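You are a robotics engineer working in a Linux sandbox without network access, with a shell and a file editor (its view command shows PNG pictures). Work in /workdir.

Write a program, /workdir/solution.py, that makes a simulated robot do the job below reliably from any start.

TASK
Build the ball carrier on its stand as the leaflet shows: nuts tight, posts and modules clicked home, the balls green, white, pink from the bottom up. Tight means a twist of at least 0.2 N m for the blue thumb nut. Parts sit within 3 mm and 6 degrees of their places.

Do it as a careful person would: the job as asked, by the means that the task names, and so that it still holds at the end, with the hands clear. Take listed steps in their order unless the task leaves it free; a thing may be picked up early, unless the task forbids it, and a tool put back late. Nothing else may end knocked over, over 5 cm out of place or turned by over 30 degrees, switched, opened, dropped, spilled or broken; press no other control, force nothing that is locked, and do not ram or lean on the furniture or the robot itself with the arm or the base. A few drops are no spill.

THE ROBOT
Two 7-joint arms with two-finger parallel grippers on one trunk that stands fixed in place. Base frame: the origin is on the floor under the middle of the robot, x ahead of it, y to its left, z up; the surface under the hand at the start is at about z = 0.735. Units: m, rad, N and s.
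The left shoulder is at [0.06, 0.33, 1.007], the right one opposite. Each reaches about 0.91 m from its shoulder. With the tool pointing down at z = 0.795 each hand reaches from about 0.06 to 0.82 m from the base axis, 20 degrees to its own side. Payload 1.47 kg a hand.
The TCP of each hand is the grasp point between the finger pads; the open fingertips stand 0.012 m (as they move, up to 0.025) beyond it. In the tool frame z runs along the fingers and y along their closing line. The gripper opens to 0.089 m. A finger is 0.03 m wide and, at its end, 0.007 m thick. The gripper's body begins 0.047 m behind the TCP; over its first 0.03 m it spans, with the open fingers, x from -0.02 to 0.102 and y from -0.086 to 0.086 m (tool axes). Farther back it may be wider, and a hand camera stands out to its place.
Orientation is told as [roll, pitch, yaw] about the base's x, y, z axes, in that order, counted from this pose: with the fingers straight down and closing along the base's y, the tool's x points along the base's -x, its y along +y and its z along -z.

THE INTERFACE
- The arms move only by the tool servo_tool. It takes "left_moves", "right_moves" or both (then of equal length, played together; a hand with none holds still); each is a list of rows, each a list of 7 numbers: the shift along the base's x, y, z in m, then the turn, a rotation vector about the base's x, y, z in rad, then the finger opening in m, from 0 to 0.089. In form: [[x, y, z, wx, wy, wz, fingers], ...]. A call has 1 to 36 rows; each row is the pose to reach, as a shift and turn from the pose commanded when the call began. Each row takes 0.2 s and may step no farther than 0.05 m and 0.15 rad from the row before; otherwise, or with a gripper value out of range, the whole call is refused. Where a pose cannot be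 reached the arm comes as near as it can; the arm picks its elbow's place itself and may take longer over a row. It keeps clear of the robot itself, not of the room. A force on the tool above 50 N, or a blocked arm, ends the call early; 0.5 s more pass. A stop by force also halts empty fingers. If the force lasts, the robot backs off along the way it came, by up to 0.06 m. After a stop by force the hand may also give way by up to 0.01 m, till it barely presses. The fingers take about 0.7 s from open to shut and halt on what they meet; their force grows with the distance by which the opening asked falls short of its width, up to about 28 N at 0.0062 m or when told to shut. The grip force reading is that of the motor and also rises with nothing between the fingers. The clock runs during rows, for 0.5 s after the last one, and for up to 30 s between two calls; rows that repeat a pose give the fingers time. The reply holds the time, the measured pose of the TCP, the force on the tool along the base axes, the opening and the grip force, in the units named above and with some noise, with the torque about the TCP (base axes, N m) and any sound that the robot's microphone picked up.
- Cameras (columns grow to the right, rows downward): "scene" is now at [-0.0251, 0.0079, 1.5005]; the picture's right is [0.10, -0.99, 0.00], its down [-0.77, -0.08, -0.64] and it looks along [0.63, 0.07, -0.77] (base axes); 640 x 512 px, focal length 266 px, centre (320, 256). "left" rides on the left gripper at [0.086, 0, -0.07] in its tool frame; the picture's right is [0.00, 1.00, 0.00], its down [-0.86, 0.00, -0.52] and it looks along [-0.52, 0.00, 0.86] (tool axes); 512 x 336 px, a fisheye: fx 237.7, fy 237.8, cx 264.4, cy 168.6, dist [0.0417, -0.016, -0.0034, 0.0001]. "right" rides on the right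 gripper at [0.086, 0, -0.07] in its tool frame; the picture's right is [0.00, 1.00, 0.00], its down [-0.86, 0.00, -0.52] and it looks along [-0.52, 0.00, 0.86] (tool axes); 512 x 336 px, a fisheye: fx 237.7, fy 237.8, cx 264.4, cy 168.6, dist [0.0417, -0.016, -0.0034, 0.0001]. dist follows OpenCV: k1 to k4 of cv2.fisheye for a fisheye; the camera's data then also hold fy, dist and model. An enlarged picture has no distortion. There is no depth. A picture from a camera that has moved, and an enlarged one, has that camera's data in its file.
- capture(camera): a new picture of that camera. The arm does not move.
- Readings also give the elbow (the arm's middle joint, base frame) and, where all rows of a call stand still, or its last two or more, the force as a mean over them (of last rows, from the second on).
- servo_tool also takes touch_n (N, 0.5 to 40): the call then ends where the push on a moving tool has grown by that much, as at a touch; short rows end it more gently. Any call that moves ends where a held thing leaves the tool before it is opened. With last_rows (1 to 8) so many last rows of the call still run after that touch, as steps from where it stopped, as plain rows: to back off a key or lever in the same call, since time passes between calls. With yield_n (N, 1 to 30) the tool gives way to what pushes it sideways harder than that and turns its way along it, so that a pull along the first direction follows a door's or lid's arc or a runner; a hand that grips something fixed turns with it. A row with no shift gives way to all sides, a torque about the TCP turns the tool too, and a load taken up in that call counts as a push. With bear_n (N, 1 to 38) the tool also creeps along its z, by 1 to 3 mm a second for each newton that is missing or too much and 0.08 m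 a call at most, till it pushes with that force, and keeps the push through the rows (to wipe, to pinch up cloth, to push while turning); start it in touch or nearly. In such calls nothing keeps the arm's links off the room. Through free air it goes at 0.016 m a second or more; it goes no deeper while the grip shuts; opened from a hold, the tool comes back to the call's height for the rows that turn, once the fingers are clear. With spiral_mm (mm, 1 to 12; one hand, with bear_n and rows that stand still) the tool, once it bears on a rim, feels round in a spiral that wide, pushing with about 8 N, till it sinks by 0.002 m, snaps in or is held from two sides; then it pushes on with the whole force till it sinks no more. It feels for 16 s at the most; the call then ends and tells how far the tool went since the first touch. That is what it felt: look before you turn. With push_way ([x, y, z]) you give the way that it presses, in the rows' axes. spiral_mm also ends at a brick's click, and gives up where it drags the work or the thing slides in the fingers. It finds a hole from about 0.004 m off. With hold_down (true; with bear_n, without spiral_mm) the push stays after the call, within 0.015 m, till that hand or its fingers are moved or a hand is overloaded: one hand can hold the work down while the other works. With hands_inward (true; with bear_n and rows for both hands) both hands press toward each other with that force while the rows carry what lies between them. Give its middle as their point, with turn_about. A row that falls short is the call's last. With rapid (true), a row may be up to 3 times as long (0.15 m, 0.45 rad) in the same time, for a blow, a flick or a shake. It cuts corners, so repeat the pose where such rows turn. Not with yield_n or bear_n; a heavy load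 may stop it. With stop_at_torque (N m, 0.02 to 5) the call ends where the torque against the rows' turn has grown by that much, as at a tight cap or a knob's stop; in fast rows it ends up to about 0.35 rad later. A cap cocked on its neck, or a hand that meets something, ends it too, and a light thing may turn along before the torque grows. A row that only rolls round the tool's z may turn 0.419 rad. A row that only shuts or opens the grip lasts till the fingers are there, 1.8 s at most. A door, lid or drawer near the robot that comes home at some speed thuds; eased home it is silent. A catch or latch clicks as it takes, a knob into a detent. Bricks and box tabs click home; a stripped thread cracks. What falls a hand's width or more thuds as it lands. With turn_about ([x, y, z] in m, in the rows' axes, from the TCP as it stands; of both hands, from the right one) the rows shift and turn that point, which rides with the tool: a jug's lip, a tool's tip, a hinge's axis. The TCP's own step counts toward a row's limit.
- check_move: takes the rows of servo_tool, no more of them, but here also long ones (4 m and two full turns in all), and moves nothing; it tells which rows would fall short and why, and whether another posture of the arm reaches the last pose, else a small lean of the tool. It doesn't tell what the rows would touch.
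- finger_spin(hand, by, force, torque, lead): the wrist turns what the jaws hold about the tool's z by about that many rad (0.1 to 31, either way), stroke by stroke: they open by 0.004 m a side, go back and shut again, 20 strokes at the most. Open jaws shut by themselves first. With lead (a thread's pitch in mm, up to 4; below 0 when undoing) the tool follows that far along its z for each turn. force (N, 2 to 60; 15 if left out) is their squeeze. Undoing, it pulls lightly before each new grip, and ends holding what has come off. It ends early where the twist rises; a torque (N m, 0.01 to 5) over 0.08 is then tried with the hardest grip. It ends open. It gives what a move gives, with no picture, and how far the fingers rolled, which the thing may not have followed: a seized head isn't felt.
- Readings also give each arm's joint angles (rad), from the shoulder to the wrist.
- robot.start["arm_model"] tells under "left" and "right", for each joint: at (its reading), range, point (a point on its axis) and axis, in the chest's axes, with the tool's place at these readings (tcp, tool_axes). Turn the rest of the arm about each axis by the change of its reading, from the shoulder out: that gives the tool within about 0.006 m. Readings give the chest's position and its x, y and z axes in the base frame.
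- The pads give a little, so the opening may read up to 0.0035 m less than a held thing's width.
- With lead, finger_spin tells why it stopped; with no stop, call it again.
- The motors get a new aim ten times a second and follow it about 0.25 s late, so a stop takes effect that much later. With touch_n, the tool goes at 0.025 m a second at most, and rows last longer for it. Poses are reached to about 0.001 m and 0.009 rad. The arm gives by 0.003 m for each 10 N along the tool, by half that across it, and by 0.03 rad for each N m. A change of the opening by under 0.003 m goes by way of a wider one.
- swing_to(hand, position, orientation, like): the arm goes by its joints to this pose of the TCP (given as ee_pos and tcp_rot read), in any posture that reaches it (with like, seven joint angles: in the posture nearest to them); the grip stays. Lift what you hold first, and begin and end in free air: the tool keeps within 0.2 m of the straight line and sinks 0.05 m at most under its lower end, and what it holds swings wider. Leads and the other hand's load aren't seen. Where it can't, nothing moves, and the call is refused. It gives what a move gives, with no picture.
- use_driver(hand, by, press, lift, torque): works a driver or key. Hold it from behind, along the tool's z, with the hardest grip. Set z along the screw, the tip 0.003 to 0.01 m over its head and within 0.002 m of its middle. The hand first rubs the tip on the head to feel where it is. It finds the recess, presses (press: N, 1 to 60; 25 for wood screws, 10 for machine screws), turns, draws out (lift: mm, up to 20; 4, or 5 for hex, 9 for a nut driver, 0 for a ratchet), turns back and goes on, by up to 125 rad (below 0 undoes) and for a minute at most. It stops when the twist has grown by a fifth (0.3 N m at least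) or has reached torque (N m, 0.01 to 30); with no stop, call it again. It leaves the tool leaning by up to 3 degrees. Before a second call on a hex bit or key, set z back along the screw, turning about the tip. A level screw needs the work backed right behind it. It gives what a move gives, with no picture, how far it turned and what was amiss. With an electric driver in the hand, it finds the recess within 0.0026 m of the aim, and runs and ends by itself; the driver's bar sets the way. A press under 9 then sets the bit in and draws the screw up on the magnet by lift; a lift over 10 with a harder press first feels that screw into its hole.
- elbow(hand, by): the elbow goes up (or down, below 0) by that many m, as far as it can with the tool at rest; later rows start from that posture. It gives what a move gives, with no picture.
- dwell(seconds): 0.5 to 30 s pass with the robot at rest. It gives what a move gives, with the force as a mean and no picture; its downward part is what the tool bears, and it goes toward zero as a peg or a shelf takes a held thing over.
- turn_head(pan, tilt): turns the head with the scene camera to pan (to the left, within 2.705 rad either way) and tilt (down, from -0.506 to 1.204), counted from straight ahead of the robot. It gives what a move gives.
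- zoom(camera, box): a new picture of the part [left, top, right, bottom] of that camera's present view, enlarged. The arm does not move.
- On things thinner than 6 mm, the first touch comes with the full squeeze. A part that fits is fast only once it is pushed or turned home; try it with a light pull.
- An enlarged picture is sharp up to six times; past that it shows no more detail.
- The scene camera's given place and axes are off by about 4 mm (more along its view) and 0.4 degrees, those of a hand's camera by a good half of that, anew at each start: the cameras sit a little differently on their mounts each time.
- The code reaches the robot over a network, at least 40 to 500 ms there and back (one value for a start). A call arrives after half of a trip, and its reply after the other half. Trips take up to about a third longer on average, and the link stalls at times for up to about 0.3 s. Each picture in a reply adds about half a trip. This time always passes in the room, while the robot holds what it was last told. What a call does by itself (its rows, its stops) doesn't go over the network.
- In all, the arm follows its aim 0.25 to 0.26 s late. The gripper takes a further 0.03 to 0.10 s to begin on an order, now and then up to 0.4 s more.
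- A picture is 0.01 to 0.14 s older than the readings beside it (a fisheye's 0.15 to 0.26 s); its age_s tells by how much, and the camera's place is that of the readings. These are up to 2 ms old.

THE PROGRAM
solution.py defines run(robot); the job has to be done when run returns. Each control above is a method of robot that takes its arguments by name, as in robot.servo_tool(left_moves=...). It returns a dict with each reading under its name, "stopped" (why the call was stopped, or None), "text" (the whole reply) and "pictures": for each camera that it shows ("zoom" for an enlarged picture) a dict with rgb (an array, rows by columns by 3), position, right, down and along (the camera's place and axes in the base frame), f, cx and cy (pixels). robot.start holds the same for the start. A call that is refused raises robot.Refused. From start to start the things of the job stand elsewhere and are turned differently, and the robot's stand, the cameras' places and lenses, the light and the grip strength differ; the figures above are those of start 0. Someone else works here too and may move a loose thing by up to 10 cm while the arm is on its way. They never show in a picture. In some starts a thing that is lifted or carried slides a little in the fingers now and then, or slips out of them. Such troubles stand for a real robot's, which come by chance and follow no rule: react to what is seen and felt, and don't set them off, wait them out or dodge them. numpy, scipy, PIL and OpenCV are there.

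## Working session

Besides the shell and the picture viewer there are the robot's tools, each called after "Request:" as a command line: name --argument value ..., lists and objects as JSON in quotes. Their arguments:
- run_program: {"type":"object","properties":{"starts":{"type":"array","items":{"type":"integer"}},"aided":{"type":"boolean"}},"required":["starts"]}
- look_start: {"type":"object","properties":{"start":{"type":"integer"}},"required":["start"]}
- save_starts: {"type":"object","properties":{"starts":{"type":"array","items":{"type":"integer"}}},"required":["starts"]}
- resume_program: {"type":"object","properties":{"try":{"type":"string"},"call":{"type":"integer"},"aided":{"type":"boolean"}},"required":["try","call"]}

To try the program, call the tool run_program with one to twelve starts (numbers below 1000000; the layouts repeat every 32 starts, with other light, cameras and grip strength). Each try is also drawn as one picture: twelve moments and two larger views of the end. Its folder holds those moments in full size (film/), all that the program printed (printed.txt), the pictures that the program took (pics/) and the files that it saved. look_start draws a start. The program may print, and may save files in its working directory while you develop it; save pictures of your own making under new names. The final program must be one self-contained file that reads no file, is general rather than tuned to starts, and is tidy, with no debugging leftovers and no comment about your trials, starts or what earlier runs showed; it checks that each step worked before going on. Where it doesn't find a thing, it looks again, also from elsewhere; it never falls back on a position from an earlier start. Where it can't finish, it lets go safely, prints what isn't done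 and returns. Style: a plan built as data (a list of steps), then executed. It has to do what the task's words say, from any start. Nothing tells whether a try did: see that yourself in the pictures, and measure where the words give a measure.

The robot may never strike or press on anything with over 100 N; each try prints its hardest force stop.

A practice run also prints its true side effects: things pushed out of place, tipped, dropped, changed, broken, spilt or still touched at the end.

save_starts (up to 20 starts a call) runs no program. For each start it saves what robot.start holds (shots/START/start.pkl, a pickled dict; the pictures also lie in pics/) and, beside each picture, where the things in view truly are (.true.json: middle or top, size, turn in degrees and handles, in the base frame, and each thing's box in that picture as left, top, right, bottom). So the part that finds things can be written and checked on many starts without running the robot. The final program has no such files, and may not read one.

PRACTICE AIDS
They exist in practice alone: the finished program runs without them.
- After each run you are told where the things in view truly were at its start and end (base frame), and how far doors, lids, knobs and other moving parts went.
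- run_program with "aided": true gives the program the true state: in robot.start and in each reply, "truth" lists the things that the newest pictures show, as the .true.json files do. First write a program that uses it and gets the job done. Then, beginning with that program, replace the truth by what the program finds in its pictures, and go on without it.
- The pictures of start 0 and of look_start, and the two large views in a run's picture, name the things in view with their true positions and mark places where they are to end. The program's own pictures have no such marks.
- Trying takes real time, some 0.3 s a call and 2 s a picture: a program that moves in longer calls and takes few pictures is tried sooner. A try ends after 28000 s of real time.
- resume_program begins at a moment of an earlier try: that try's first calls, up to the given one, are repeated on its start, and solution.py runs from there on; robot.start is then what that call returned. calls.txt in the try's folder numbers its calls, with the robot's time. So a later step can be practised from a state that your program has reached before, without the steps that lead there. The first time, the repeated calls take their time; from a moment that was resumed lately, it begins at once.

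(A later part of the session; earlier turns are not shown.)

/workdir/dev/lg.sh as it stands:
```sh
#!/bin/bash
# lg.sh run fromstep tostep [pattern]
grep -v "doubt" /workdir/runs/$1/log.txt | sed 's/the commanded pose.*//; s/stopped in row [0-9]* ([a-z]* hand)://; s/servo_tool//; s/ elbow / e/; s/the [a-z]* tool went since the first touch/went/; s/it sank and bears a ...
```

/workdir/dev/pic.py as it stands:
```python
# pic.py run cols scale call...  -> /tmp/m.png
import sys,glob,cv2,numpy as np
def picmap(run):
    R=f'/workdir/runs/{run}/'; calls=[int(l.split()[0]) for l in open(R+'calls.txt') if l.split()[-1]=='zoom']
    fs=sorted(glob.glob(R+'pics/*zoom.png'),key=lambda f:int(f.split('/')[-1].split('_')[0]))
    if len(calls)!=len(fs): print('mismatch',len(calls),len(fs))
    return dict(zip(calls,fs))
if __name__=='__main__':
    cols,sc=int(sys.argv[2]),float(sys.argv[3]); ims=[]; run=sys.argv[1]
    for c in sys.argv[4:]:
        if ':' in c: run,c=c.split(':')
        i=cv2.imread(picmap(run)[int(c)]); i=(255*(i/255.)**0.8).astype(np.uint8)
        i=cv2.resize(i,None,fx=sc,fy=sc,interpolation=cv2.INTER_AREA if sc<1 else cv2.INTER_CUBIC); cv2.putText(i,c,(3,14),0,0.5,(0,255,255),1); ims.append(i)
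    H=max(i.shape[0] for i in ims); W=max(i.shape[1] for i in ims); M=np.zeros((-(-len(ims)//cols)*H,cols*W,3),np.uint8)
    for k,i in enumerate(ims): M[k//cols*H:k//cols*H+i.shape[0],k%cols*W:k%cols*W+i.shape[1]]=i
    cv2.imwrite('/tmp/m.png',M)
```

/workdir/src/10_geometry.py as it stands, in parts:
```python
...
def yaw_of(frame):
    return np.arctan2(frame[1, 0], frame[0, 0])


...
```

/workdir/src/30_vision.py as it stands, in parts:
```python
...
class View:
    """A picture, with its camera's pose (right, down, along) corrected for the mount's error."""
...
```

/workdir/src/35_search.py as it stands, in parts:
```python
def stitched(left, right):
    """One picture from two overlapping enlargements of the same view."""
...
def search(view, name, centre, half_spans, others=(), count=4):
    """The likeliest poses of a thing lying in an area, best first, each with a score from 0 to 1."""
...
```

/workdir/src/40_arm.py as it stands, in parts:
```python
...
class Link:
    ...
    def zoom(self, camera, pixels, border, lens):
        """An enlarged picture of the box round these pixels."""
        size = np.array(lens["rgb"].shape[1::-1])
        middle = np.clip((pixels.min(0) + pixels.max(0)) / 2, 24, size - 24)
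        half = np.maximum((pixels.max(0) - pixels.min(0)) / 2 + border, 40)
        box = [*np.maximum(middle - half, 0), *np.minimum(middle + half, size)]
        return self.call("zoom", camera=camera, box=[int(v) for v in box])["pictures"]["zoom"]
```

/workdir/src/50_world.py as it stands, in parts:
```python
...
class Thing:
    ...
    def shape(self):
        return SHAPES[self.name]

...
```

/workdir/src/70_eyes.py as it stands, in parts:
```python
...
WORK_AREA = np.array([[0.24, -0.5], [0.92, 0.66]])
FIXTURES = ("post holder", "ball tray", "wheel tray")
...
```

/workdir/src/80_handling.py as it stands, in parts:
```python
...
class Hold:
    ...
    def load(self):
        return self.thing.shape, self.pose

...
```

```bash
cd /workdir && dev/lg.sh 013_start11 4 14 | cut -c1-200
```

```text
172 t375 === STEP 4 nut real 358
175 t381 MOVE nut left 0 0.02 [681.8 211.1 -0.0 y0.4] to None
177 t388 inspect nut 0.57 [682.9 211.6 -0.0 y-0.0] [681.8 211.1 -0.0 y0.4]
182 t396 closed 26.00 25.60 (18.50) (0.70 0.00 -0.70) (-0.68 0.14 -1.07) (0.24 0.08 0.28) e(5.93 24.08 0.57)
186 t407 review [623.1 129.9 83.5 y-90.3 t0.2,0.1] kept 0.40 [622.0 130.7 83.5 y-90.3 t0.2,0.1] slid 0.55 [622.5 125.3 79.5 y-90.3 t-4.9,-1.0] 26.00 e(-16.00 -48.14 -8.35)
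187 t407 sight deck 0.78 [621.4 60.1 46.0 y-89.9] [622.3 58.6 46.0 y-90.2]
190 t412 above [621.1 129.9 71.2 y-90.1 t0.2,0.1] [621.3 130.1 56.0 y-89.9]
191 t413    >   TOUCH
191 t413 lowered 7.61 [621.7 129.9 63.6 y-90.1 t0.2,0.2] (0.50 -0.30 0.30) (0.04 0.06 -0.02)
192 t476    > finger_spin fingers rolled: 20.769 / strokes: 7
192 t476 spun 3.71 [621.8 129.2 59.7 y-20.6 t-0.8,-0.6] (-0.40 -0.20 -0.50) (0.00 0.00 0.02) 39.00
193 t535    > finger_spin fingers rolled: 15.708 / strokes: 6
193 t535 spun 0.41 [620.3 129.7 56.4 y-20.4 t-0.5,0.1] (-0.10 -0.70 0.30) (-0.01 -0.01 -0.02) 39.80
194 t571    > finger_spin fingers rolled: 2.356 / strokes: 4 / stopped: the twist at the wrist rose to the torque asked for
194 t571 spun -0.20 [622.7 126.6 55.8 y45.2 t-0.1,0.2] (0.20 -0.10 0.30) (-0.02 0.00 0.00) 38.00
197 t574 verify 0.79 [624.5 131.7 54.7 y-89.8 t1.8,-2.5] [621.3 130.1 56.0 y-89.9]
197 t574 === STEP 5 nut real 577
200 t580 MOVE nut left 0 0.00 [402.9 -205.3 -0.0 y0.4] to None
202 t589 inspect nut 0.70 [404.2 -204.2 -0.0 y0.0] [402.9 -205.3 -0.0 y0.4]
207 t596 closed 25.20 25.60 (15.90) (-0.10 0.00 -1.00) (0.06 0.30 0.23) (-0.40 -0.00 0.07) e(76.64 52.25 -30.28)
211 t608 review [621.3 -9.4 81.8 y-90.3 t-0.1,0.0] kept 0.44 [620.4 -10.0 81.8 y-90.3 t-0.1,-0.0] slid 0.61 [620.7 -14.5 78.7 y-90.2 t-4.9,-0.7] 25.20 e(-5.82 -11.26 -2.00)
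212 t608 sight deck 0.89 [622.3 60.4 46.0 y-90.6] [621.4 60.1 46.0 y-89.9]
214 t612 above [621.9 -9.5 71.3 y-90.8 t-0.2,-0.0] [621.5 -9.6 56.0 y-90.6]
215 t613    >   TOUCH
215 t613 lowered 7.23 [620.9 -10.3 63.2 y-90.8 t-0.2,-0.0] (0.30 -0.30 0.00) (-0.04 0.02 -0.01)
216 t676    > finger_spin fingers rolled: 20.944 / strokes: 7
216 t676 spun 3.32 [623.1 -10.2 59.3 y-30.9 t0.4,-0.8] (0.10 0.30 0.80) (0.01 0.01 0.01) 38.60
217 t735    > finger_spin fingers rolled: 15.708 / strokes: 6
217 t735 spun 1.14 [623.5 -10.5 57.1 y-31.1 t-0.3,0.1] (-0.50 -0.10 -0.30) (-0.04 -0.01 0.01) 38.60
218 t760    > finger_spin fingers rolled: 1.466 / strokes: 3 / stopped: the twist at the wrist rose to the torque asked for
218 t760 spun 1.32 [623.7 -8.9 57.3 y55.6 t-0.4,0.3] (0.00 0.30 0.20) (0.01 0.02 0.00) 39.00
221 t763 verify 0.80 [622.5 -7.7 54.8 y-90.7 t2.4,-1.0] [621.5 -9.6 56.0 y-90.6]
221 t763 === STEP 6 headlamp real 764
224 t769 MOVE headlamp left 0 0.00 [413.4 -34.1 -0.0 y-56.4] to None
226 t776 inspect headlamp 0.77 [415.2 -34.9 0.0 y-55.9] [413.4 -34.1 -0.0 y-56.4]
231 t784 closed 29.90 29.10 (18.70) (0.50 -1.30 -0.30) (0.62 -0.40 0.50) (0.21 0.00 0.21) e(64.37 69.14 -18.85)
234 t790 review [621.8 179.4 75.2 y-90.5 t-0.1,0.0] kept 0.73 [622.5 179.6 75.3 y-90.8 t-0.1,0.1] slid 0.78 [622.4 178.6 75.7 y-90.1 t-3.6,0.6] 29.90 e(29.07 86.31 -18.34)
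235 t790 sight deck 0.91 [621.7 61.0 46.0 y-90.6] [622.3 60.4 46.0 y-90.6]
237 t794 above [623.0 176.7 64.6 y-90.8 t-0.1,0.1] [623.0 177.0 56.0 y-90.6]
238 t795    >  heard: snap /  TOUCH
238 t795 lowered 0.18 [623.1 176.6 56.2 y-90.6 t0.0,0.2] (0.70 -1.50 -1.60) (0.12 0.01 0.11)
239 t803    >  went: [0.0019, 0.0079, -0.0168] /  SANK
239 t803 pressed -17.98 [626.1 180.9 38.6 y-92.3 t-6.4,0.0] (1.00 -0.10 2.90) (0.03 -0.02 0.05)
240 t806 pressed -18.81 [627.4 180.4 37.8 y-92.7 t-6.9,0.2] (-12.00 5.20 30.40) (-0.18 0.56 -0.22)
243 t810 verify 0.84 [621.9 175.3 57.6 y-89.2 t-2.0,0.1] [623.0 177.0 56.0 y-90.6]
243 t810 === STEP 7 motor real 820
246 t815 MOVE motor right 0 0.77 [524.7 -245.5 0.0 y101.9] to None
248 t822 inspect motor 0.67 [525.4 -245.8 -0.0 y103.2] [524.7 -245.5 0.0 y101.9]
253 t830 closed 24.70 24.00 (19.10) (-0.70 0.80 0.80) (0.53 -0.04 0.80) (-0.36 -0.20 -0.18) e(9.10 -58.25 -5.14)
257 t839 review [620.1 -47.9 75.3 y-90.7 t-0.2,0.0] kept 0.57 [619.0 -48.4 75.4 y-90.4 t-0.2,-0.1] slid 0.55 [618.1 -48.5 76.3 y-90.5 t-0.7,0.8] 24.70 e(57.81 -101.35 -45.12)
258 t839 sight deck 0.79 [621.9 59.5 46.0 y-89.7] [621.7 61.0 46.0 y-90.6]
264 t848 above [622.3 -50.1 65.5 y-89.7 t-0.1,0.1] [622.4 -50.5 56.0 y-89.7]
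265 t850    >  heard: snap /  TOUCH
265 t850 lowered 0.37 [621.7 -49.9 56.4 y-89.8 t0.1,0.1] (0.20 -0.50 -1.20) (0.06 0.00 -0.03)
266 t858    >  went: [-0.0002, -0.0101, -0.0149] /  SANK
266 t858 pressed -14.83 [623.2 -59.8 40.9 y-89.0 t0.2,-1.1] (0.00 0.30 2.20) (-0.12 0.06 0.02)
267 t861 pressed -15.86 [625.3 -59.5 39.8 y-88.6 t0.8,-1.5] (-11.30 -9.40 28.10) (0.04 0.27 0.32)
270 t865 verify 0.66 [620.4 -51.6 56.8 y-90.3 t-1.3,1.1] [622.4 -50.5 56.0 y-89.7]
270 t865 === STEP 8 battery real 872
273 t871 MOVE battery left 0 0.00 [402.4 -129.0 -0.0 y90.0] to None
275 t879 inspect battery 0.92 [403.5 -128.5 -0.0 y90.3] [402.4 -129.0 -0.0 y90.0]
280 t887 closed 52.10 52.00 (18.80) (0.10 0.70 0.60) (-0.29 0.27 0.65) (-0.06 -0.00 -0.20) e(-143.98 -99.13 -88.63)
284 t897 review [622.9 22.7 74.9 y-89.4 t-0.1,-0.1] kept 0.93 [622.2 23.4 74.9 y-90.0 t-0.2,-0.1] slid 0.96 [622.2 22.3 74.7 y-89.9 t-5.1,0.1] 52.10 e(-60.78 -139.86 -111.13)
285 t897 sight deck 0.88 [622.0 59.8 46.0 y-90.4] [621.9 59.5 46.0 y-89.7]
288 t902 above [621.6 21.6 65.4 y-90.5 t-0.2,0.0] [621.7 21.8 56.0 y-90.4]
289 t904    >  heard: snap /  TOUCH
289 t904 lowered 0.14 [621.4 21.7 56.1 y-90.5 t-0.2,-0.0] (1.10 0.30 -2.00) (0.09 -0.04 0.04)
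290 t919    >  went: [0.0009, 0.0001, -0.0048] /  SANK
290 t919 pressed -4.75 [622.1 21.8 51.2 y-89.7 t-0.2,0.5] (0.10 0.20 -0.50) (0.02 -0.05 0.01)
291 t921 pressed -5.46 [622.4 21.7 50.5 y-89.6 t-0.2,0.0] (-14.70 4.70 29.40) (0.15 0.15 0.10)
292 t924    >  heard: pop
294 t926 verify 0.95 [622.0 22.2 56.7 y-89.1 t-0.2,-0.2] [621.7 21.8 56.0 y-90.4]
294 t926 === STEP 9 receiver real 944
297 t931 MOVE receiver left 0 0.03 [362.4 -289.0 -0.0 y0.0] to None
299 t940 inspect receiver 0.85 [361.5 -285.9 0.0 y0.4] [362.4 -289.0 -0.0 y0.0]
303 t946 closed 48.10 48.00 (18.20) (-0.30 0.30 -0.50) (-0.12 0.01 0.55) (0.34 0.00 0.10) e(-75.38 -37.48 -39.25)
307 t958 review [621.7 20.7 99.0 y-90.6 t0.2,0.1] kept 0.77 [620.7 20.5 99.0 y-90.8 t0.2,0.0] slid 0.74 [620.8 21.0 99.5 y-90.4 t1.0,-0.3] 48.10 e(-60.46 -137.96 -108.27)
308 t958 sight deck 0.92 [622.1 60.4 46.0 y-89.5] [622.0 59.8 46.0 y-90.4]
312 t965 above [622.4 22.4 89.3 y-89.3 t0.1,0.1] [622.4 22.4 80.0 y-89.5]
313 t966    >  heard: snap /  TOUCH
313 t966 lowered 6.55 [621.7 23.8 86.5 y-89.3 t0.1,0.1] (-0.80 -0.60 -0.30) (0.00 0.00 0.01)
314 t969    >  went: [-0.0001, 0.0, -0.0052] / heard: snap /  SANK
314 t969 pressed -4.45 [621.5 22.7 75.5 y-89.4 t0.1,0.1] (0.30 0.10 0.60) (0.01 0.02 -0.03)
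315 t972 pressed -4.65 [622.1 22.5 75.3 y-89.4 t-0.0,0.1] (-11.10 2.50 30.20) (0.16 0.54 0.07)
316 t974    >  heard: pop
318 t976 verify 1.00 [622.6 22.9 81.6 y-89.1 t0.7,-0.2] [622.4 22.4 80.0 y-89.5]
318 t976 === STEP 10 post real 995
321 t982 MOVE post right 10 0.78 [683.4 -309.8 15.0 y90.1] to None
323 t990 inspect post 0.83 [683.0 -309.6 15.0 y90.1 t-0.3,-0.1] [683.4 -309.8 15.0 y90.1]
328 t998 closed 12.10 11.80 (18.00) (0.30 0.80 -0.10) (0.17 0.61 -0.12) (-0.18 0.36 -0.00) e(3.57 160.25 -120.48)
331 t1007 review [595.6 108.8 79.7 y-89.8 t0.1,-0.1] kept 0.59 [594.3 108.2 79.5 y-89.7 t0.0,-0.1] slid 0.68 [594.2 108.2 79.6 y-89.9 t0.0,2.5] 12.10 e(-59.39 94.59 -67.07)
332 t1007 sight deck 0.94 [622.0 59.5 46.0 y-89.5] [622.1 60.4 46.0 y-89.5]
338 t1016 above [596.0 104.3 68.3 y-89.3] [595.7 105.3 56.0 y-89.5]
339 t1018    >   TOUCH
339 t1018 lowered 1.99 [597.2 105.3 58.0 y-89.2] (-0.10 0.30 0.60) (-0.01 0.04 -0.01)
340 t1021    >  went: [-0.0016, 0.0, -0.0072] / heard: snap /  SANK
340 t1021 pressed -5.71 [597.1 105.4 50.3 y-89.0 t0.4,-0.7] (-0.30 -0.20 0.90) (0.01 0.08 0.06)
341 t1023 pressed -6.89 [600.9 106.3 49.1 y-89.1 t0.5,-1.7] (-7.40 -2.90 29.30) (-0.25 0.34 -0.02)
344 t1027 verify 0.78 [592.9 105.9 57.2 y-89.5 t0.2,2.2] [595.7 105.3 56.0 y-89.5]
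344 t1027 === STEP 11 post real 1041
347 t1034 MOVE post right 10 2.38 [683.3 -263.8 15.0 y90.1] to None
349 t1041 inspect post 0.82 [682.7 -264.0 15.0 y90.1 t-1.1,-0.0] [683.3 -263.8 15.0 y90.1]
353 t1049 closed 12.00 11.80 (16.00) (0.20 0.20 0.10) (0.66 0.21 -0.05) (0.05 -0.19 -0.15) e(-9.96 134.55 -67.80)
357 t1060 review [646.9 105.5 80.0 y-89.6 t-0.0,-0.3] kept 0.56 [645.5 103.7 79.7 y-89.4 t-0.1,-0.3] slid 0.45 [644.8 103.9 79.1 y-89.6 t-0.7,2.4] 12.00 e(-24.16 40.31 -17.98)
358 t1060 sight deck 0.86 [620.9 59.6 46.0 y-89.8] [622.0 59.5 46.0 y-89.5]
364 t1068 above [646.1 106.2 67.4 y-89.8 t0.3,0.1] [646.8 105.7 56.0 y-89.8]
365 t1070    >   TOUCH
365 t1070 lowered 9.19 [645.8 105.4 65.2 y-89.9 t0.3,0.2] (-0.20 1.00 0.60) (0.05 -0.03 0.00)
366 t1087    >  went: [0.0019, 0.0011, -0.002]
366 t1087 pressed 6.99 [649.7 107.3 63.0 y-90.1 t0.6,-0.5] (0.20 1.30 7.80) (0.13 0.00 0.01)
369 t1091 review [647.1 107.2 77.6 y-89.6 t0.2,-0.1] kept 0.50 [647.9 108.0 77.8 y-89.8 t0.3,-0.1] slid 0.42 [642.8 105.7 76.3 y-89.7 t-1.1,3.6] 12.00 e(-24.18 40.72 -22.57)
370 t1091 sight deck 0.87 [621.2 59.5 46.0 y-89.8] [620.9 59.6 46.0 y-89.8]
376 t1099 above [646.9 106.1 67.7 y-89.9 t0.3,-0.2] [647.0 105.6 56.0 y-89.8]
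377 t1101    >   TOUCH
377 t1101 lowered 7.68 [647.1 106.8 63.7 y-89.9 t0.4,-0.2] (0.90 -0.20 0.80) (0.05 0.02 -0.01)
378 t1118    >  went: [0.0022, 0.0016, -0.0021]
378 t1118 pressed 5.19 [650.9 108.5 61.2 y-90.3 t0.4,-0.7] (0.70 -0.20 7.40) (0.09 -0.05 -0.02)
381 t1122 review [647.9 104.0 80.4 y-89.9 t-0.1,0.1] kept 0.38 [647.3 103.9 80.3 y-90.7 t0.5,0.3] slid 0.44 [644.3 101.7 81.3 y-89.9 t-1.9,3.8] 12.00 e(-21.02 40.87 -23.39)
382 t1122 sight deck 0.88 [621.3 59.6 46.0 y-89.8] [621.2 59.5 46.0 y-89.8]
384 t1125 above [646.6 105.5 68.2 y-90.2 t-0.0,0.2] [647.2 105.7 56.0 y-89.8]
385 t1127    >   TOUCH
385 t1127 lowered 5.30 [646.9 106.3 61.3 y-90.1 t0.0,0.3] (1.40 0.60 0.20) (0.00 0.01 0.03)
386 t1144    >  went: [-0.0021, -0.0006, -0.0017]
386 t1144 pressed 3.50 [645.9 105.5 59.5 y-88.8 t-0.1,-0.3] (1.30 0.80 8.10) (-0.07 -0.08 0.00)
387 t1147 pressed -0.89 [649.5 107.8 55.1 y-89.7 t0.3,-1.2] (-0.30 -1.10 30.40) (-0.30 0.19 -0.03)
389 t1150    >  heard: thud
390 t1150 verify 0.06 [650.2 107.0 55.9 y-89.8 t2.1,-2.1] [647.2 105.7 56.0 y-89.8]
390 t1150 === STEP 12 post real 1173
393 t1157 MOVE post right 0 0.53 [683.3 -217.8 15.0 y90.1] to None
395 t1164 inspect post 0.88 [683.0 -217.3 14.9 y90.1 t0.2,-0.2] [683.3 -217.8 15.0 y90.1]
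402 t1175 closed 12.10 11.80 (16.50) (0.20 0.80 0.10) (-0.88 -0.98 -0.29) (0.34 -0.07 0.33) e(21.76 -88.86 -29.11)
406 t1187 review [593.5 54.0 78.1 y-89.9 t0.1,0.3] kept 0.32 [592.6 54.6 78.1 y-89.9 t0.1,0.6] slid 0.38 [592.2 48.6 81.2 y-89.9 t-4.1,0.8] 12.10 e(71.35 -68.33 -52.26)
407 t1187 sight deck 0.87 [621.4 59.1 46.0 y-89.7] [621.3 59.6 46.0 y-89.8]
413 t1196 above [595.6 53.5 66.9 y-89.8 t0.1,0.2] [595.5 53.0 56.0 y-89.7]
414 t1197    >   TOUCH
414 t1197 lowered 9.89 [594.6 53.8 65.9 y-89.8 t0.1,0.2] (-0.60 -0.10 1.00) (-0.01 -0.01 -0.03)
415 t1214    >  went: [0.0019, 0.0005, -0.0025]
415 t1214 pressed 7.18 [597.2 55.3 63.2 y-90.3 t0.4,-0.1] (-1.10 1.10 7.90) (0.13 0.13 -0.01)
418 t1219 review [597.2 53.0 80.0 y-89.5 t0.1,-0.1] kept 0.24 [597.5 53.0 80.0 y-89.5 t0.1,-0.2] slid 0.19 [597.8 54.9 76.4 y-89.5 t5.4,-0.4] 12.10 e(62.64 -65.72 -42.05)
418 t1219 TROUBLE the post has shifted in the hand
422 t1232 review [683.2 -216.0 45.4 y90.2 t0.1,-0.4] kept 0.72 [682.2 -213.7 45.4 y90.2 t0.1,-0.4] slid 0.53 [682.3 -212.8 43.6 y90.2 t0.7,-0.4] 11.60 e(17.69 -78.75 -17.17)
424 t1235    >   TOUCH
424 t1235 lowered -2.30 [683.1 -217.2 12.6 y90.2 t0.1,-0.3] (-0.30 -0.30 0.00) (-0.06 0.01 0.02)
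431 t1246 MOVE post right 0 0.51 [683.0 -217.3 14.9 y90.1 t0.2,-0.2] to None
433 t1253 inspect post 0.88 [683.5 -217.8 14.8 y90.1 t0.2,-0.2] [683.0 -217.3 14.9 y90.1 t0.2,-0.2]
436 t1260 closed 11.70 11.80 (15.90) (-0.40 0.60 -0.10) (-0.03 0.34 1.56) (-0.12 0.08 -0.08) e(19.99 -85.04 -21.86)
440 t1272 review [595.4 53.7 80.3 y-89.9 t-0.0,0.1] kept 0.31 [594.4 54.5 80.3 y-89.9 t-0.1,0.1] slid 0.40 [594.3 48.6 83.7 y-89.9 t-4.6,0.1] 11.70 e(66.47 -65.22 -47.52)
441 t1272 sight deck 0.86 [621.3 59.1 46.0 y-89.7] [621.4 59.1 46.0 y-89.7]
443 t1275 above [595.4 52.5 68.2 y-89.4 t-0.1,0.0] [595.3 53.0 56.0 y-89.7]
444 t1276    >   TOUCH
444 t1276 lowered 12.13 [596.2 53.3 68.1 y-89.4] (0.60 0.40 0.50) (0.02 0.02 -0.02)
445 t1294    >  went: [0.0021, 0.0004, -0.0021]
445 t1294 pressed 9.85 [598.1 56.1 65.9 y-89.9 t0.8,0.2] (-1.40 0.20 7.70) (0.09 0.20 0.01)
448 t1298 review [594.3 51.8 78.0 y-90.0 t-0.1,0.1] kept 0.36 [593.9 48.7 78.0 y-90.1 t-0.0,0.3] slid 0.38 [593.5 48.8 79.1 y-90.0 t-0.2,0.7] 11.70 e(64.09 -63.84 -43.56)
449 t1298 sight deck 0.91 [621.5 59.0 46.0 y-89.7] [621.3 59.1 46.0 y-89.7]
455 t1307 above [595.7 52.6 68.1 y-90.1 t-0.0,-0.1] [595.6 52.9 56.0 y-89.7]
456 t1308    >   TOUCH
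456 t1308 lowered 9.83 [596.9 54.0 65.8 y-90.1 t-0.0,-0.3] (-0.60 0.10 0.00) (0.02 -0.03 0.00)
457 t1325    >  went: [0.0018, 0.0001, -0.0021]
457 t1325 pressed 7.72 [598.6 54.6 63.7 y-90.5 t0.4,-0.2] (-2.10 1.00 8.10) (0.13 0.13 -0.01)
460 t1330 review [595.9 50.8 79.0 y-89.5 t-0.0,0.2] kept 0.18 [596.7 49.9 79.0 y-89.5] slid 0.32 [598.1 46.0 81.2 y-89.6 t-4.4,-0.8] 11.70 e(59.06 -63.26 -34.27)
461 t1330 sight deck 0.91 [621.7 58.9 46.0 y-89.7] [621.5 59.0 46.0 y-89.7]
467 t1339 above [595.4 53.4 68.0 y-89.7 t0.0,0.4] [595.7 52.8 56.0 y-89.7]
468 t1340    >   TOUCH
468 t1340 lowered 11.95 [595.4 53.5 68.0 y-89.7 t0.0,0.4] (-0.20 -0.60 1.20) (-0.02 0.04 0.01)
469 t1357    >  went: [0.0021, -0.0018, -0.0022]
469 t1357 pressed 9.70 [597.1 53.5 65.7 y-90.8 t0.7,0.5] (-1.00 0.00 8.00) (0.07 0.25 -0.01)
470 t1358 TROUBLE the post did not go home
474 t1371 review [683.2 -217.5 46.8 y90.3 t0.5,-0.0] kept 0.47 [682.1 -215.3 46.7 y90.3 t0.4,-0.0] slid 0.68 [683.1 -223.5 45.8 y90.3 t-3.6,-0.5] 11.80 e(11.59 -53.37 -11.92)
477 t1375    >   TOUCH
477 t1375 lowered -0.73 [683.4 -216.7 14.1 y90.3 t0.1,0.0] (0.70 -0.20 0.20) (-0.03 0.08 0.00)
484 t1386 MOVE post right 0 0.52 [683.5 -217.8 14.8 y90.1 t0.2,-0.2] to None
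486 t1393 inspect post 0.88 [683.4 -217.3 14.8 y90.1 t0.2,-0.2] [683.5 -217.8 14.8 y90.1 t0.2,-0.2]
492 t1403 closed 11.60 11.80 (15.80) (-1.00 0.40 1.10) (0.31 0.54 -0.39) (0.36 -0.20 0.10) e(12.31 -60.62 -13.02)
496 t1415 review [598.3 51.2 77.9 y-89.7 t0.2,-0.2] kept 0.26 [598.3 52.0 77.9 y-89.7 t0.1,-0.2] slid 0.28 [598.8 44.5 78.1 y-89.7 t-2.7,-0.4] 11.60 e(56.61 -61.25 -33.73)
496 t1415 TROUBLE the post has shifted in the hand
500 t1427 review [683.7 -216.7 44.6 y90.3 t0.2,-0.3] kept 0.77 [683.2 -217.1 44.6 y90.3 t0.1,-0.5] slid 0.60 [682.8 -216.5 43.1 y90.3 t-0.2,-0.1] 11.60 e(13.26 -57.77 -10.88)
504 t1432    >   TOUCH
504 t1432 lowered 9.11 [684.3 -216.4 23.9 y90.1 t0.4,-0.1] (-0.40 0.40 0.20) (0.00 -0.01 -0.01)
505 t1450    >  went: [0.0003, 0.0011, -0.0023]
505 t1450 pressed 6.61 [686.0 -214.9 21.4 y89.7 t0.2,-0.5] (-0.50 -0.80 7.70) (-0.02 0.05 -0.05)
512 t1461 MOVE post right 0 0.52 [683.4 -217.3 14.8 y90.1 t0.2,-0.2] to None
514 t1468 inspect post 0.89 [683.5 -217.3 14.7 y90.1 t0.2,-0.2] [683.4 -217.3 14.8 y90.1 t0.2,-0.2]
519 t1477 closed 11.70 11.80 (15.30) (-1.00 0.10 0.20) (0.55 0.75 0.79) (-0.29 0.01 -0.08) e(14.07 -59.55 -13.99)
523 t1488 review [596.3 54.7 78.1 y-89.9 t-0.1,-0.2] kept 0.25 [595.6 53.2 78.1 y-89.9 t0.0,-0.2] slid 0.30 [595.1 53.1 78.6 y-89.9 t0.0,0.2] 11.70 e(53.88 -60.04 -34.99)
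524 t1488 sight deck 0.84 [621.4 59.2 46.0 y-89.7] [621.7 58.9 46.0 y-89.7]
530 t1497 above [595.5 53.9 68.3 y-89.4 t-0.0,0.3] [595.5 53.1 56.0 y-89.7]
531 t1499    >  heard: snap /  TOUCH
531 t1499 lowered 0.85 [595.7 53.3 56.9 y-89.5 t0.0,0.4] (-0.80 -0.90 -1.40) (0.05 0.04 -0.01)
532 t1516    >  went: [-0.0025, -0.0022, -0.0018]
532 t1516 pressed -0.96 [594.9 51.3 55.0 y-88.7 t0.1,-0.4] (1.00 -0.40 8.20) (-0.05 -0.03 -0.04)
533 t1519 pressed -6.97 [596.3 54.0 49.0 y-89.7 t0.6,-0.7] (-2.70 -5.10 28.80) (-0.20 0.28 -0.03)
536 t1524 verify 0.44 [595.5 51.3 57.1 y-89.7 t-0.9,0.1] [595.5 53.1 56.0 y-89.7]
536 t1524 === STEP 13 post real 1542
539 t1530 MOVE post right 10 0.78 [683.2 -171.8 15.0 y90.1] to None
541 t1537 inspect post 0.98 [683.2 -171.6 15.0 y90.1 t0.0,-0.2] [683.2 -171.8 15.0 y90.1]
547 t1547 closed 12.10 11.80 (16.50) (-0.60 0.20 -0.90) (0.14 -0.63 0.13) (0.08 0.03 0.01) e(-24.34 123.52 -71.61)
550 t1555 review [649.7 55.0 79.4 y-89.3 t0.3,-0.1] kept 0.62 [648.4 53.6 79.0 y-89.3 t0.3,-0.1] slid 0.62 [648.4 53.7 79.8 y-89.3 t-1.4,3.2] 12.10 e(-39.75 73.70 -32.29)
551 t1555 sight deck 0.92 [621.3 59.2 46.0 y-89.7] [621.4 59.2 46.0 y-89.7]
557 t1564 above [647.1 53.5 67.6 y-89.8 t-0.2,-0.2] [647.3 53.3 56.0 y-89.7]
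558 t1566    >   TOUCH
558 t1566 lowered 1.76 [647.8 53.8 57.8 y-89.8 t-0.1,-0.1] (0.50 0.10 1.60) (0.01 0.03 0.01)
559 t1569    >  went: [0.0008, -0.0007, -0.0077] / heard: snap /  SANK
559 t1569 pressed -6.24 [648.3 53.1 49.8 y-89.8 t-0.0,0.1] (-0.40 0.00 0.10) (-0.01 -0.05 -0.02)
560 t1571 pressed -6.86 [651.2 54.3 49.1 y-89.6 t0.2,-0.3] (-3.50 -2.20 29.40) (-0.19 0.66 0.03)
563 t1575 verify 0.62 [646.4 52.0 56.5 y-89.7 t-1.1,1.6] [647.3 53.3 56.0 y-89.7]
```

```bash
cd /workdir && ls runs/013_start11 runs/013_start11/film && cat runs/013_start17/log.txt | cut -c1-200; cat runs/013_start17/printed.txt
```

```text
runs/013_start11:
arms.txt
calls.txt
film
film.png
log.txt
pics
printed.txt
solution.py
world00.pkl
world01.pkl
world02.pkl
world03.pkl
world04.pkl
world05.pkl
world06.pkl
world07.pkl
world08.pkl
world09.pkl
world10.pkl
world11.pkl
world12.pkl
world13.pkl
world14.pkl
world15.pkl
world16.pkl
world17.pkl
world18.pkl
world19.pkl

runs/013_start11/film:
00_0s.png
01_72s.png
02_111s.png
03_159s.png
04_241s.png
05_344s.png
06_476s.png
07_777s.png
08_1087s.png
09_1450s.png
10_1611s.png
11_1847s.png
stopped at -1 the ball tray is nowhere to be seen
calls 22 real 65cat: runs/013_start17/log.txt: No such file or directory
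```

```bash
cd /workdir && cut -c1-200 runs/013_start5/arms.txt; cut -c1-260 runs/013_start5/log.txt; python - <<'E'
import pickle,glob
d=pickle.load(open(sorted(glob.glob('shots/*/start.pkl'))[0],'rb'))
for k,v in d['arm_model']['left'].items(): print(k,v)
E
```

```text
1 servo_tool l [0.2706, 0.5408, 1.0797] [-0.003, 0.0, 2.599] q [-0.134, -0.705, -0.436, 2.255, -0.279, 1.541, -1.011] e [-0.0958, 0.3296, 1.2628] w 0.0889
2 servo_tool r [0.27, -0.5409, 1.0795] [0.0, 0.005, -2.599] q [0.162, -0.82, -0.6, 2.241, -0.422, 1.62, -0.84] e [-0.1145, -0.3906, 1.2381] w 0.0887
3 swing_to r [0.2699, -0.5403, 1.0801] [0.0, 0.003, -2.597] q [-0.764, -0.618, -0.017, 2.265, -0.007, 1.492, -1.323] e [-0.031, -0.2422, 1.2764] w 0.0887
4 turn_head 
8 servo_tool r [0.3925, -0.0427, 0.8385] [0.0, 0.345, 2.162] q [-0.925, -1.227, 1.573, 2.192, 0.97, 1.208, 1.122] e [-0.0631, -0.0796, 1.1076] w 0.0887
10 servo_tool r [0.4007, -0.1611, 0.8384] [-0.002, 0.346, 1.905] q [-0.983, -1.239, 1.504, 2.4, 0.983, 1.201, 1.103] e [-0.0511, -0.0737, 1.1068] w 0.0887
12 servo_tool r [0.4133, -0.1818, 0.9105] [0.091, -0.335, -1.506] q [-0.698, -0.473, 1.203, 2.407, 0.115, 0.965, -1.265] e [0.0015, -0.2192, 1.2761] w 0.0887
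13 servo_tool r [0.4146, -0.1842, 0.8527] [0.002, -0.344, -1.241] q [-0.864, -0.309, 1.405, 2.478, -0.047, 0.782, -1.344] e [0.0472, -0.2331, 1.2888] w 0.0887
15 servo_tool r [0.4255, -0.1343, 0.839] [0.0, 0.346, -1.499] q [-0.639, -0.019, 1.019, 2.498, 0.607, 0.635, -1.754] e [0.1056, -0.3068, 1.299] w 0.0887
17 servo_tool r [0.2676, -0.5397, 1.0829] [0.0, 0.002, -2.601] q [-1.175, -0.651, 0.262, 2.257, 0.161, 1.52, -1.513] e [0.0212, -0.1985, 1.2737] w 0.0887
18 servo_tool l [0.459, -0.0547, 0.8411] [0.003, 0.346, 0.721] q [0.609, 0.476, 0.047, 1.787, 0.382, 0.986, -2.0] e [0.2052, 0.2237, 1.2433] w 0.0889
20 servo_tool l [0.3983, -0.217, 0.8473] [0.002, -0.35, 0.588] q [1.19, 0.759, -0.091, 1.316, -0.312, 1.14, -1.288] e [0.1547, 0.1102, 1.1798] w 0.0889
22 servo_tool l [0.3797, -0.2331, 0.8427] [-0.094, 0.342, -2.819] q [1.545, 0.88, -0.59, 1.271, 0.101, 1.143, 1.422] e [0.0938, 0.0793, 1.1609] w 0.0889
23 servo_tool l [0.3783, -0.2327, 0.842] [0.004, 0.354, -2.551] q [1.597, 0.899, -0.667, 1.285, 0.171, 1.136, 1.641] e [0.0863, 0.074, 1.1557] w 0.0889
25 servo_tool l [0.3859, -0.1184, 0.8388] [-0.007, 0.352, -2.426] q [1.719, 0.63, -0.775, 1.792, 0.098, 0.944, 1.689] e [0.0683, 0.1227, 1.222] w 0.0889
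27 servo_tool l [0.5296, 0.3317, 0.9444] [0.0, 0.345, 2.009] q [1.471, -0.721, -1.424, 2.199, -0.506, 0.948, -0.827] e [0.093, 0.521, 1.2341] w 0.0889
29 servo_tool l [0.5441, 0.0547, 0.853] [0.002, 0.353, 0.966] q [2.567, -1.007, -1.855, 1.74, -0.667, 1.131, -1.323] e [0.3024, 0.424, 1.1526] w 0.0889
31 servo_tool l [0.5128, -0.1631, 0.9305] [0.002, 0.33, 1.537] q [3.067, -1.257, -1.569, 1.391, -1.168, 1.311, -0.291] e [0.3415, 0.3013, 1.0977] w 0.0889
16 t69 calibrated right 4 0.88 (-0.79 -0.42 7.59) (0.21 0.23 -0.09) [428.9 -150.5 -0.0 y-92.0]
26 t98 calibrated left 4 0.95 (-3.99 -0.99 0.50) (-0.15 0.22 -0.15) [427.4 -150.2 0.0 y-91.9]
28 t105 fixture wheel tray 0.96 [557.3 284.9 -0.0 y90.1] [551.0 289.2 -0.0 y90.1]
30 t109 fixture stand 1.00 [522.5 9.9 0.0 y-89.9] [516.4 13.9 -0.0 y-90.1]
31 t113    > servo_tool left hand out of reach, approached as far as the arm can: row 10 (row 10: joint 1 at its end (1 is at the shoulder); short by 0.029 m and 0.07 rad)
at [0.69045, -0.26093, -0.24853, 2.10103, -0.06597, 1.29434, -2.67315]
range [[-3.05433, 3.05433], [-2.02458, 2.05949], [-3.05433, 3.05433], [-0.05236, 3.15905], [-3.05433, 3.05433], [-1.65806, 3.10669], [-3.05433, 3.05433]]
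point [[0.06, 0.33, 0.0], [0.06, 0.33, 0.0], [0.0017, 0.3781, 0.2831], [0.0479, 0.3568, 0.2962], [0.363, 0.2032, 0.2771], [0.363, 0.2032, 0.2771], [0.4309, 0.1689, 0.1801]]
axis [[0.0, 0.0, -1.0], [0.6369, 0.771, 0.0], [0.1989, -0.1643, -0.9662], [0.4341, 0.8986, -0.0635], [-0.8586, 0.434, 0.273], [0.4512, 0.8924, 0.0], [0.0, 0.0, 1.0]]
slides [False, False, False, False, False, False, False]
tcp [0.4309, 0.1689, 0.0303]
tool_axes [[-1.0, -0.0003, 0.0], [-0.0003, 1.0, 0.0], [0.0, 0.0, -1.0]]
```

```bash
cd /workdir && python dev/pic.py 013_start11 4 0.6 331 332 357 358 406 407 523 524 550 551 445 448 2>&1 | tail -1; python dev/pic.py 013_start11 4 0.6 331 332 357 358 406 407 523 524 550 551 344 563; python -c "
import cv2;print(cv2.imread('/tmp/m.png').shape)"
```

```text
KeyError: 445
(921, 1228, 3)
```

View /tmp/m.png

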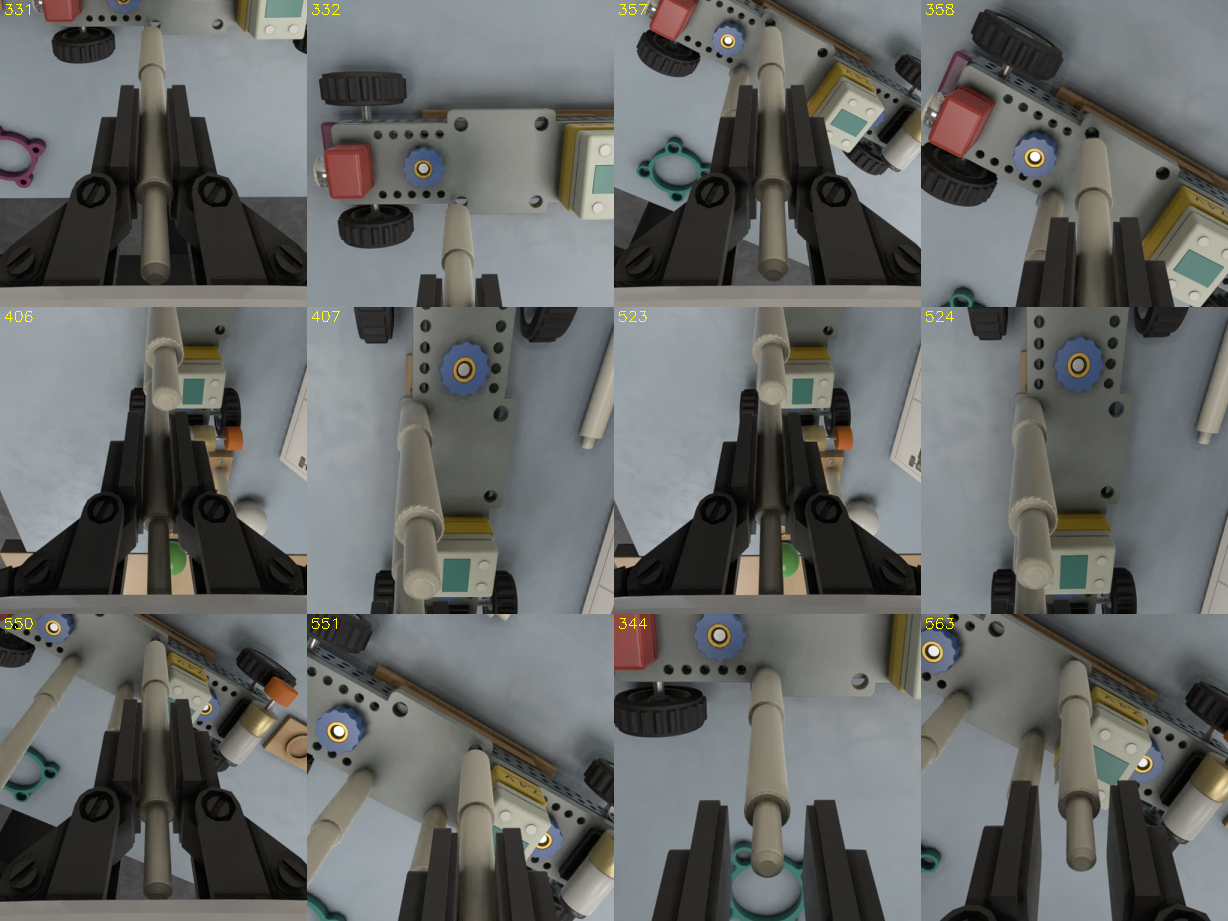

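```bash
cd /workdir && cat runs/013_start17/calls.txt | head -30; ls runs/013_start17/pics; python - <<'E'
import cv2,glob,numpy as np
fs=sorted(glob.glob('/workdir/runs/013_start17/pics/*zoom.png'))
ims=[cv2.imread(f) for f in fs]; print([i.shape for i in ims])
a=np.hstack(ims[:2]); 
b=np.hstack([cv2.resize(i,(213,213)) for i in ims[2:8]]); b=cv2.resize(b,(a.shape[1],213))
cv2.imwrite('/tmp/m.png',np.vstack([a,b]))
E
```

```text
1 6.0 s servo_tool
2 8.1 s swing_to
3 14.1 s servo_tool
4 15.7 s turn_head
5 16.2 s capture
6 17.1 s zoom
7 17.9 s zoom
8 29.7 s servo_tool
9 30.2 s zoom
10 33.9 s servo_tool
11 34.4 s zoom
12 39.1 s servo_tool
13 39.6 s zoom
14 46.4 s servo_tool
15 51.0 s servo_tool
16 51.5 s zoom
17 59.9 s servo_tool
18 60.4 s zoom
19 65.3 s servo_tool
20 65.7 s zoom
21 71.5 s servo_tool
22 72.0 s zoom
000_left.json
000_left.png
000_right.json
000_right.png
000_scene.json
000_scene.png
007_scene.json
007_scene.png
008_zoom.json
008_zoom.png
009_zoom.json
009_zoom.png
012_zoom.json
012_zoom.png
014_zoom.json
014_zoom.png
017_zoom.json
017_zoom.png
021_zoom.json
021_zoom.png
024_zoom.json
024_zoom.png
027_zoom.json
027_zoom.png
030_zoom.json
030_zoom.png
[(512, 640, 3), (512, 640, 3), (512, 512, 3), (512, 512, 3), (512, 512, 3), (512, 512, 3), (512, 512, 3), (512, 512, 3), (512, 512, 3)]
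```

View /tmp/m.png

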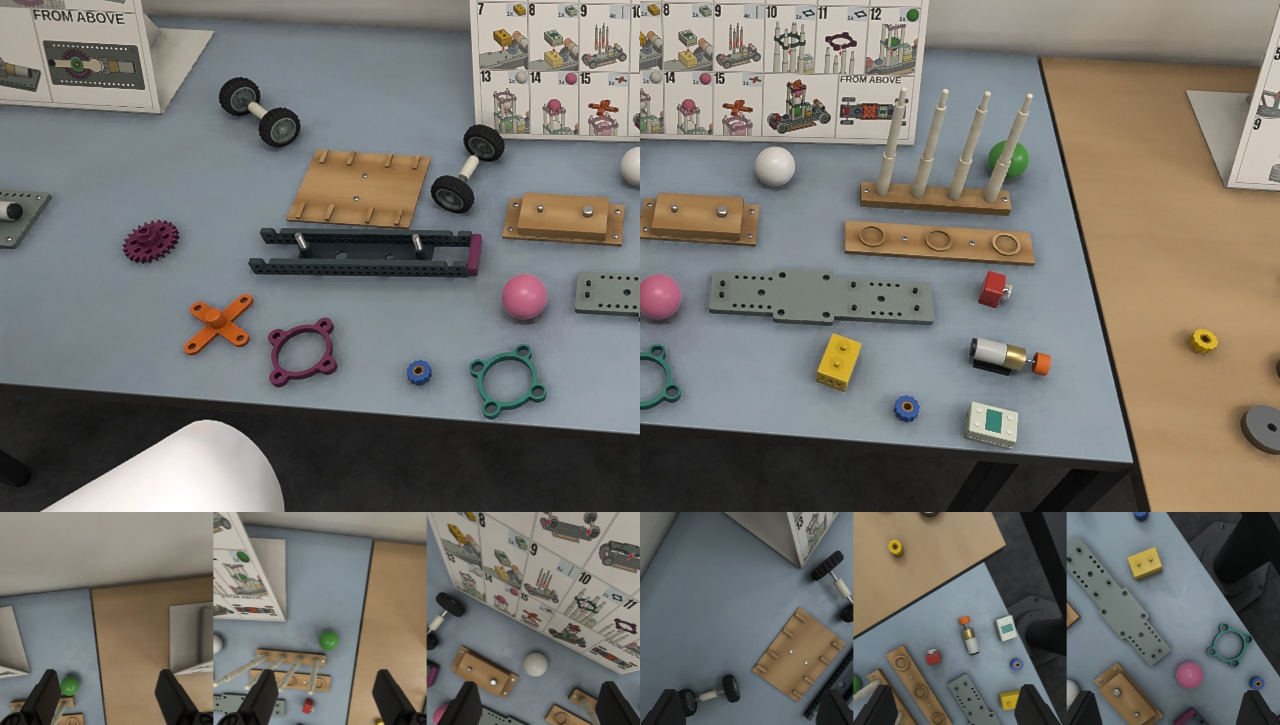

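```bash
cd /workdir && cat dev/geo.py | head -12; cat > /tmp/a.py <<'E'
exec(open('/workdir/dev/common.py').read())
from geo import load
R='/workdir/runs/013_start17/pics/'
v=View(stitched(load(R+'008_zoom.png'),load(R+'009_zoom.png')))
c,h=WORK_AREA.mean(0),np.ptp(WORK_AREA,axis=0)/2
for n in ('stand',)+FIXTURES:
    print(n,[(f[:3,3].round(3),round(np.degrees(yaw_of(f))),round(s,2)) for f,s in search(v,n,c,h)])
E
python /tmp/a.py
```

```text
import json, numpy as np, cv2
def load(path):
    j = json.load(open(path.replace('.png','.json')))
    p = {k:(np.array(v) if isinstance(v,list) else v) for k,v in j.items()}
    p['rgb'] = cv2.imread(path)[:,:,::-1].copy()
    return p
def ray(p,u,v):
    x=(u-p['cx'])/p['f']; y=(v-p['cy'])/p.get('fy',p['f'])
    if p.get('model')=='fisheye':
        td=np.hypot(x,y); t=td; k=p['dist']
        for _ in range(10): t=td/(1+k[0]*t**2+k[1]*t**4+k[2]*t**6+k[3]*t**8)
        s=np.tan(t)/max(td,1e-9); x*=s;y*=s
stand [(array([0.58, 0.11, 0.73]), -90, 0.93), (array([0.59, 0.39, 0.73]), 90, 0.46), (array([0.61, 0.43, 0.73]), 0, 0.44), (array([0.64, 0.39, 0.73]), 90, 0.41)]
post holder [(array([ 0.57, -0.21,  0.73]), 90, 0.63), (array([ 0.57, -0.17,  0.73]), 90, 0.63), (array([ 0.65, -0.2 ,  0.73]), 90, 0.62), (array([0.66, 0.36, 0.73]), 90, 0.49)]
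ball tray [(array([ 0.57, -0.19,  0.73]), 90, 0.67), (array([ 0.84, -0.41,  0.73]), 0, 0.53), (array([ 0.65, -0.21,  0.73]), 90, 0.52), (array([ 0.84, -0.47,  0.73]), 1, 0.22)]
wheel tray [(array([0.62, 0.39, 0.73]), 90, 0.94), (array([ 0.87, -0.45,  0.73]), 0, 0.6), (array([ 0.36, -0.44,  0.73]), 0, 0.5), (array([ 0.55, -0.44,  0.73]), 0, 0.43)]
```

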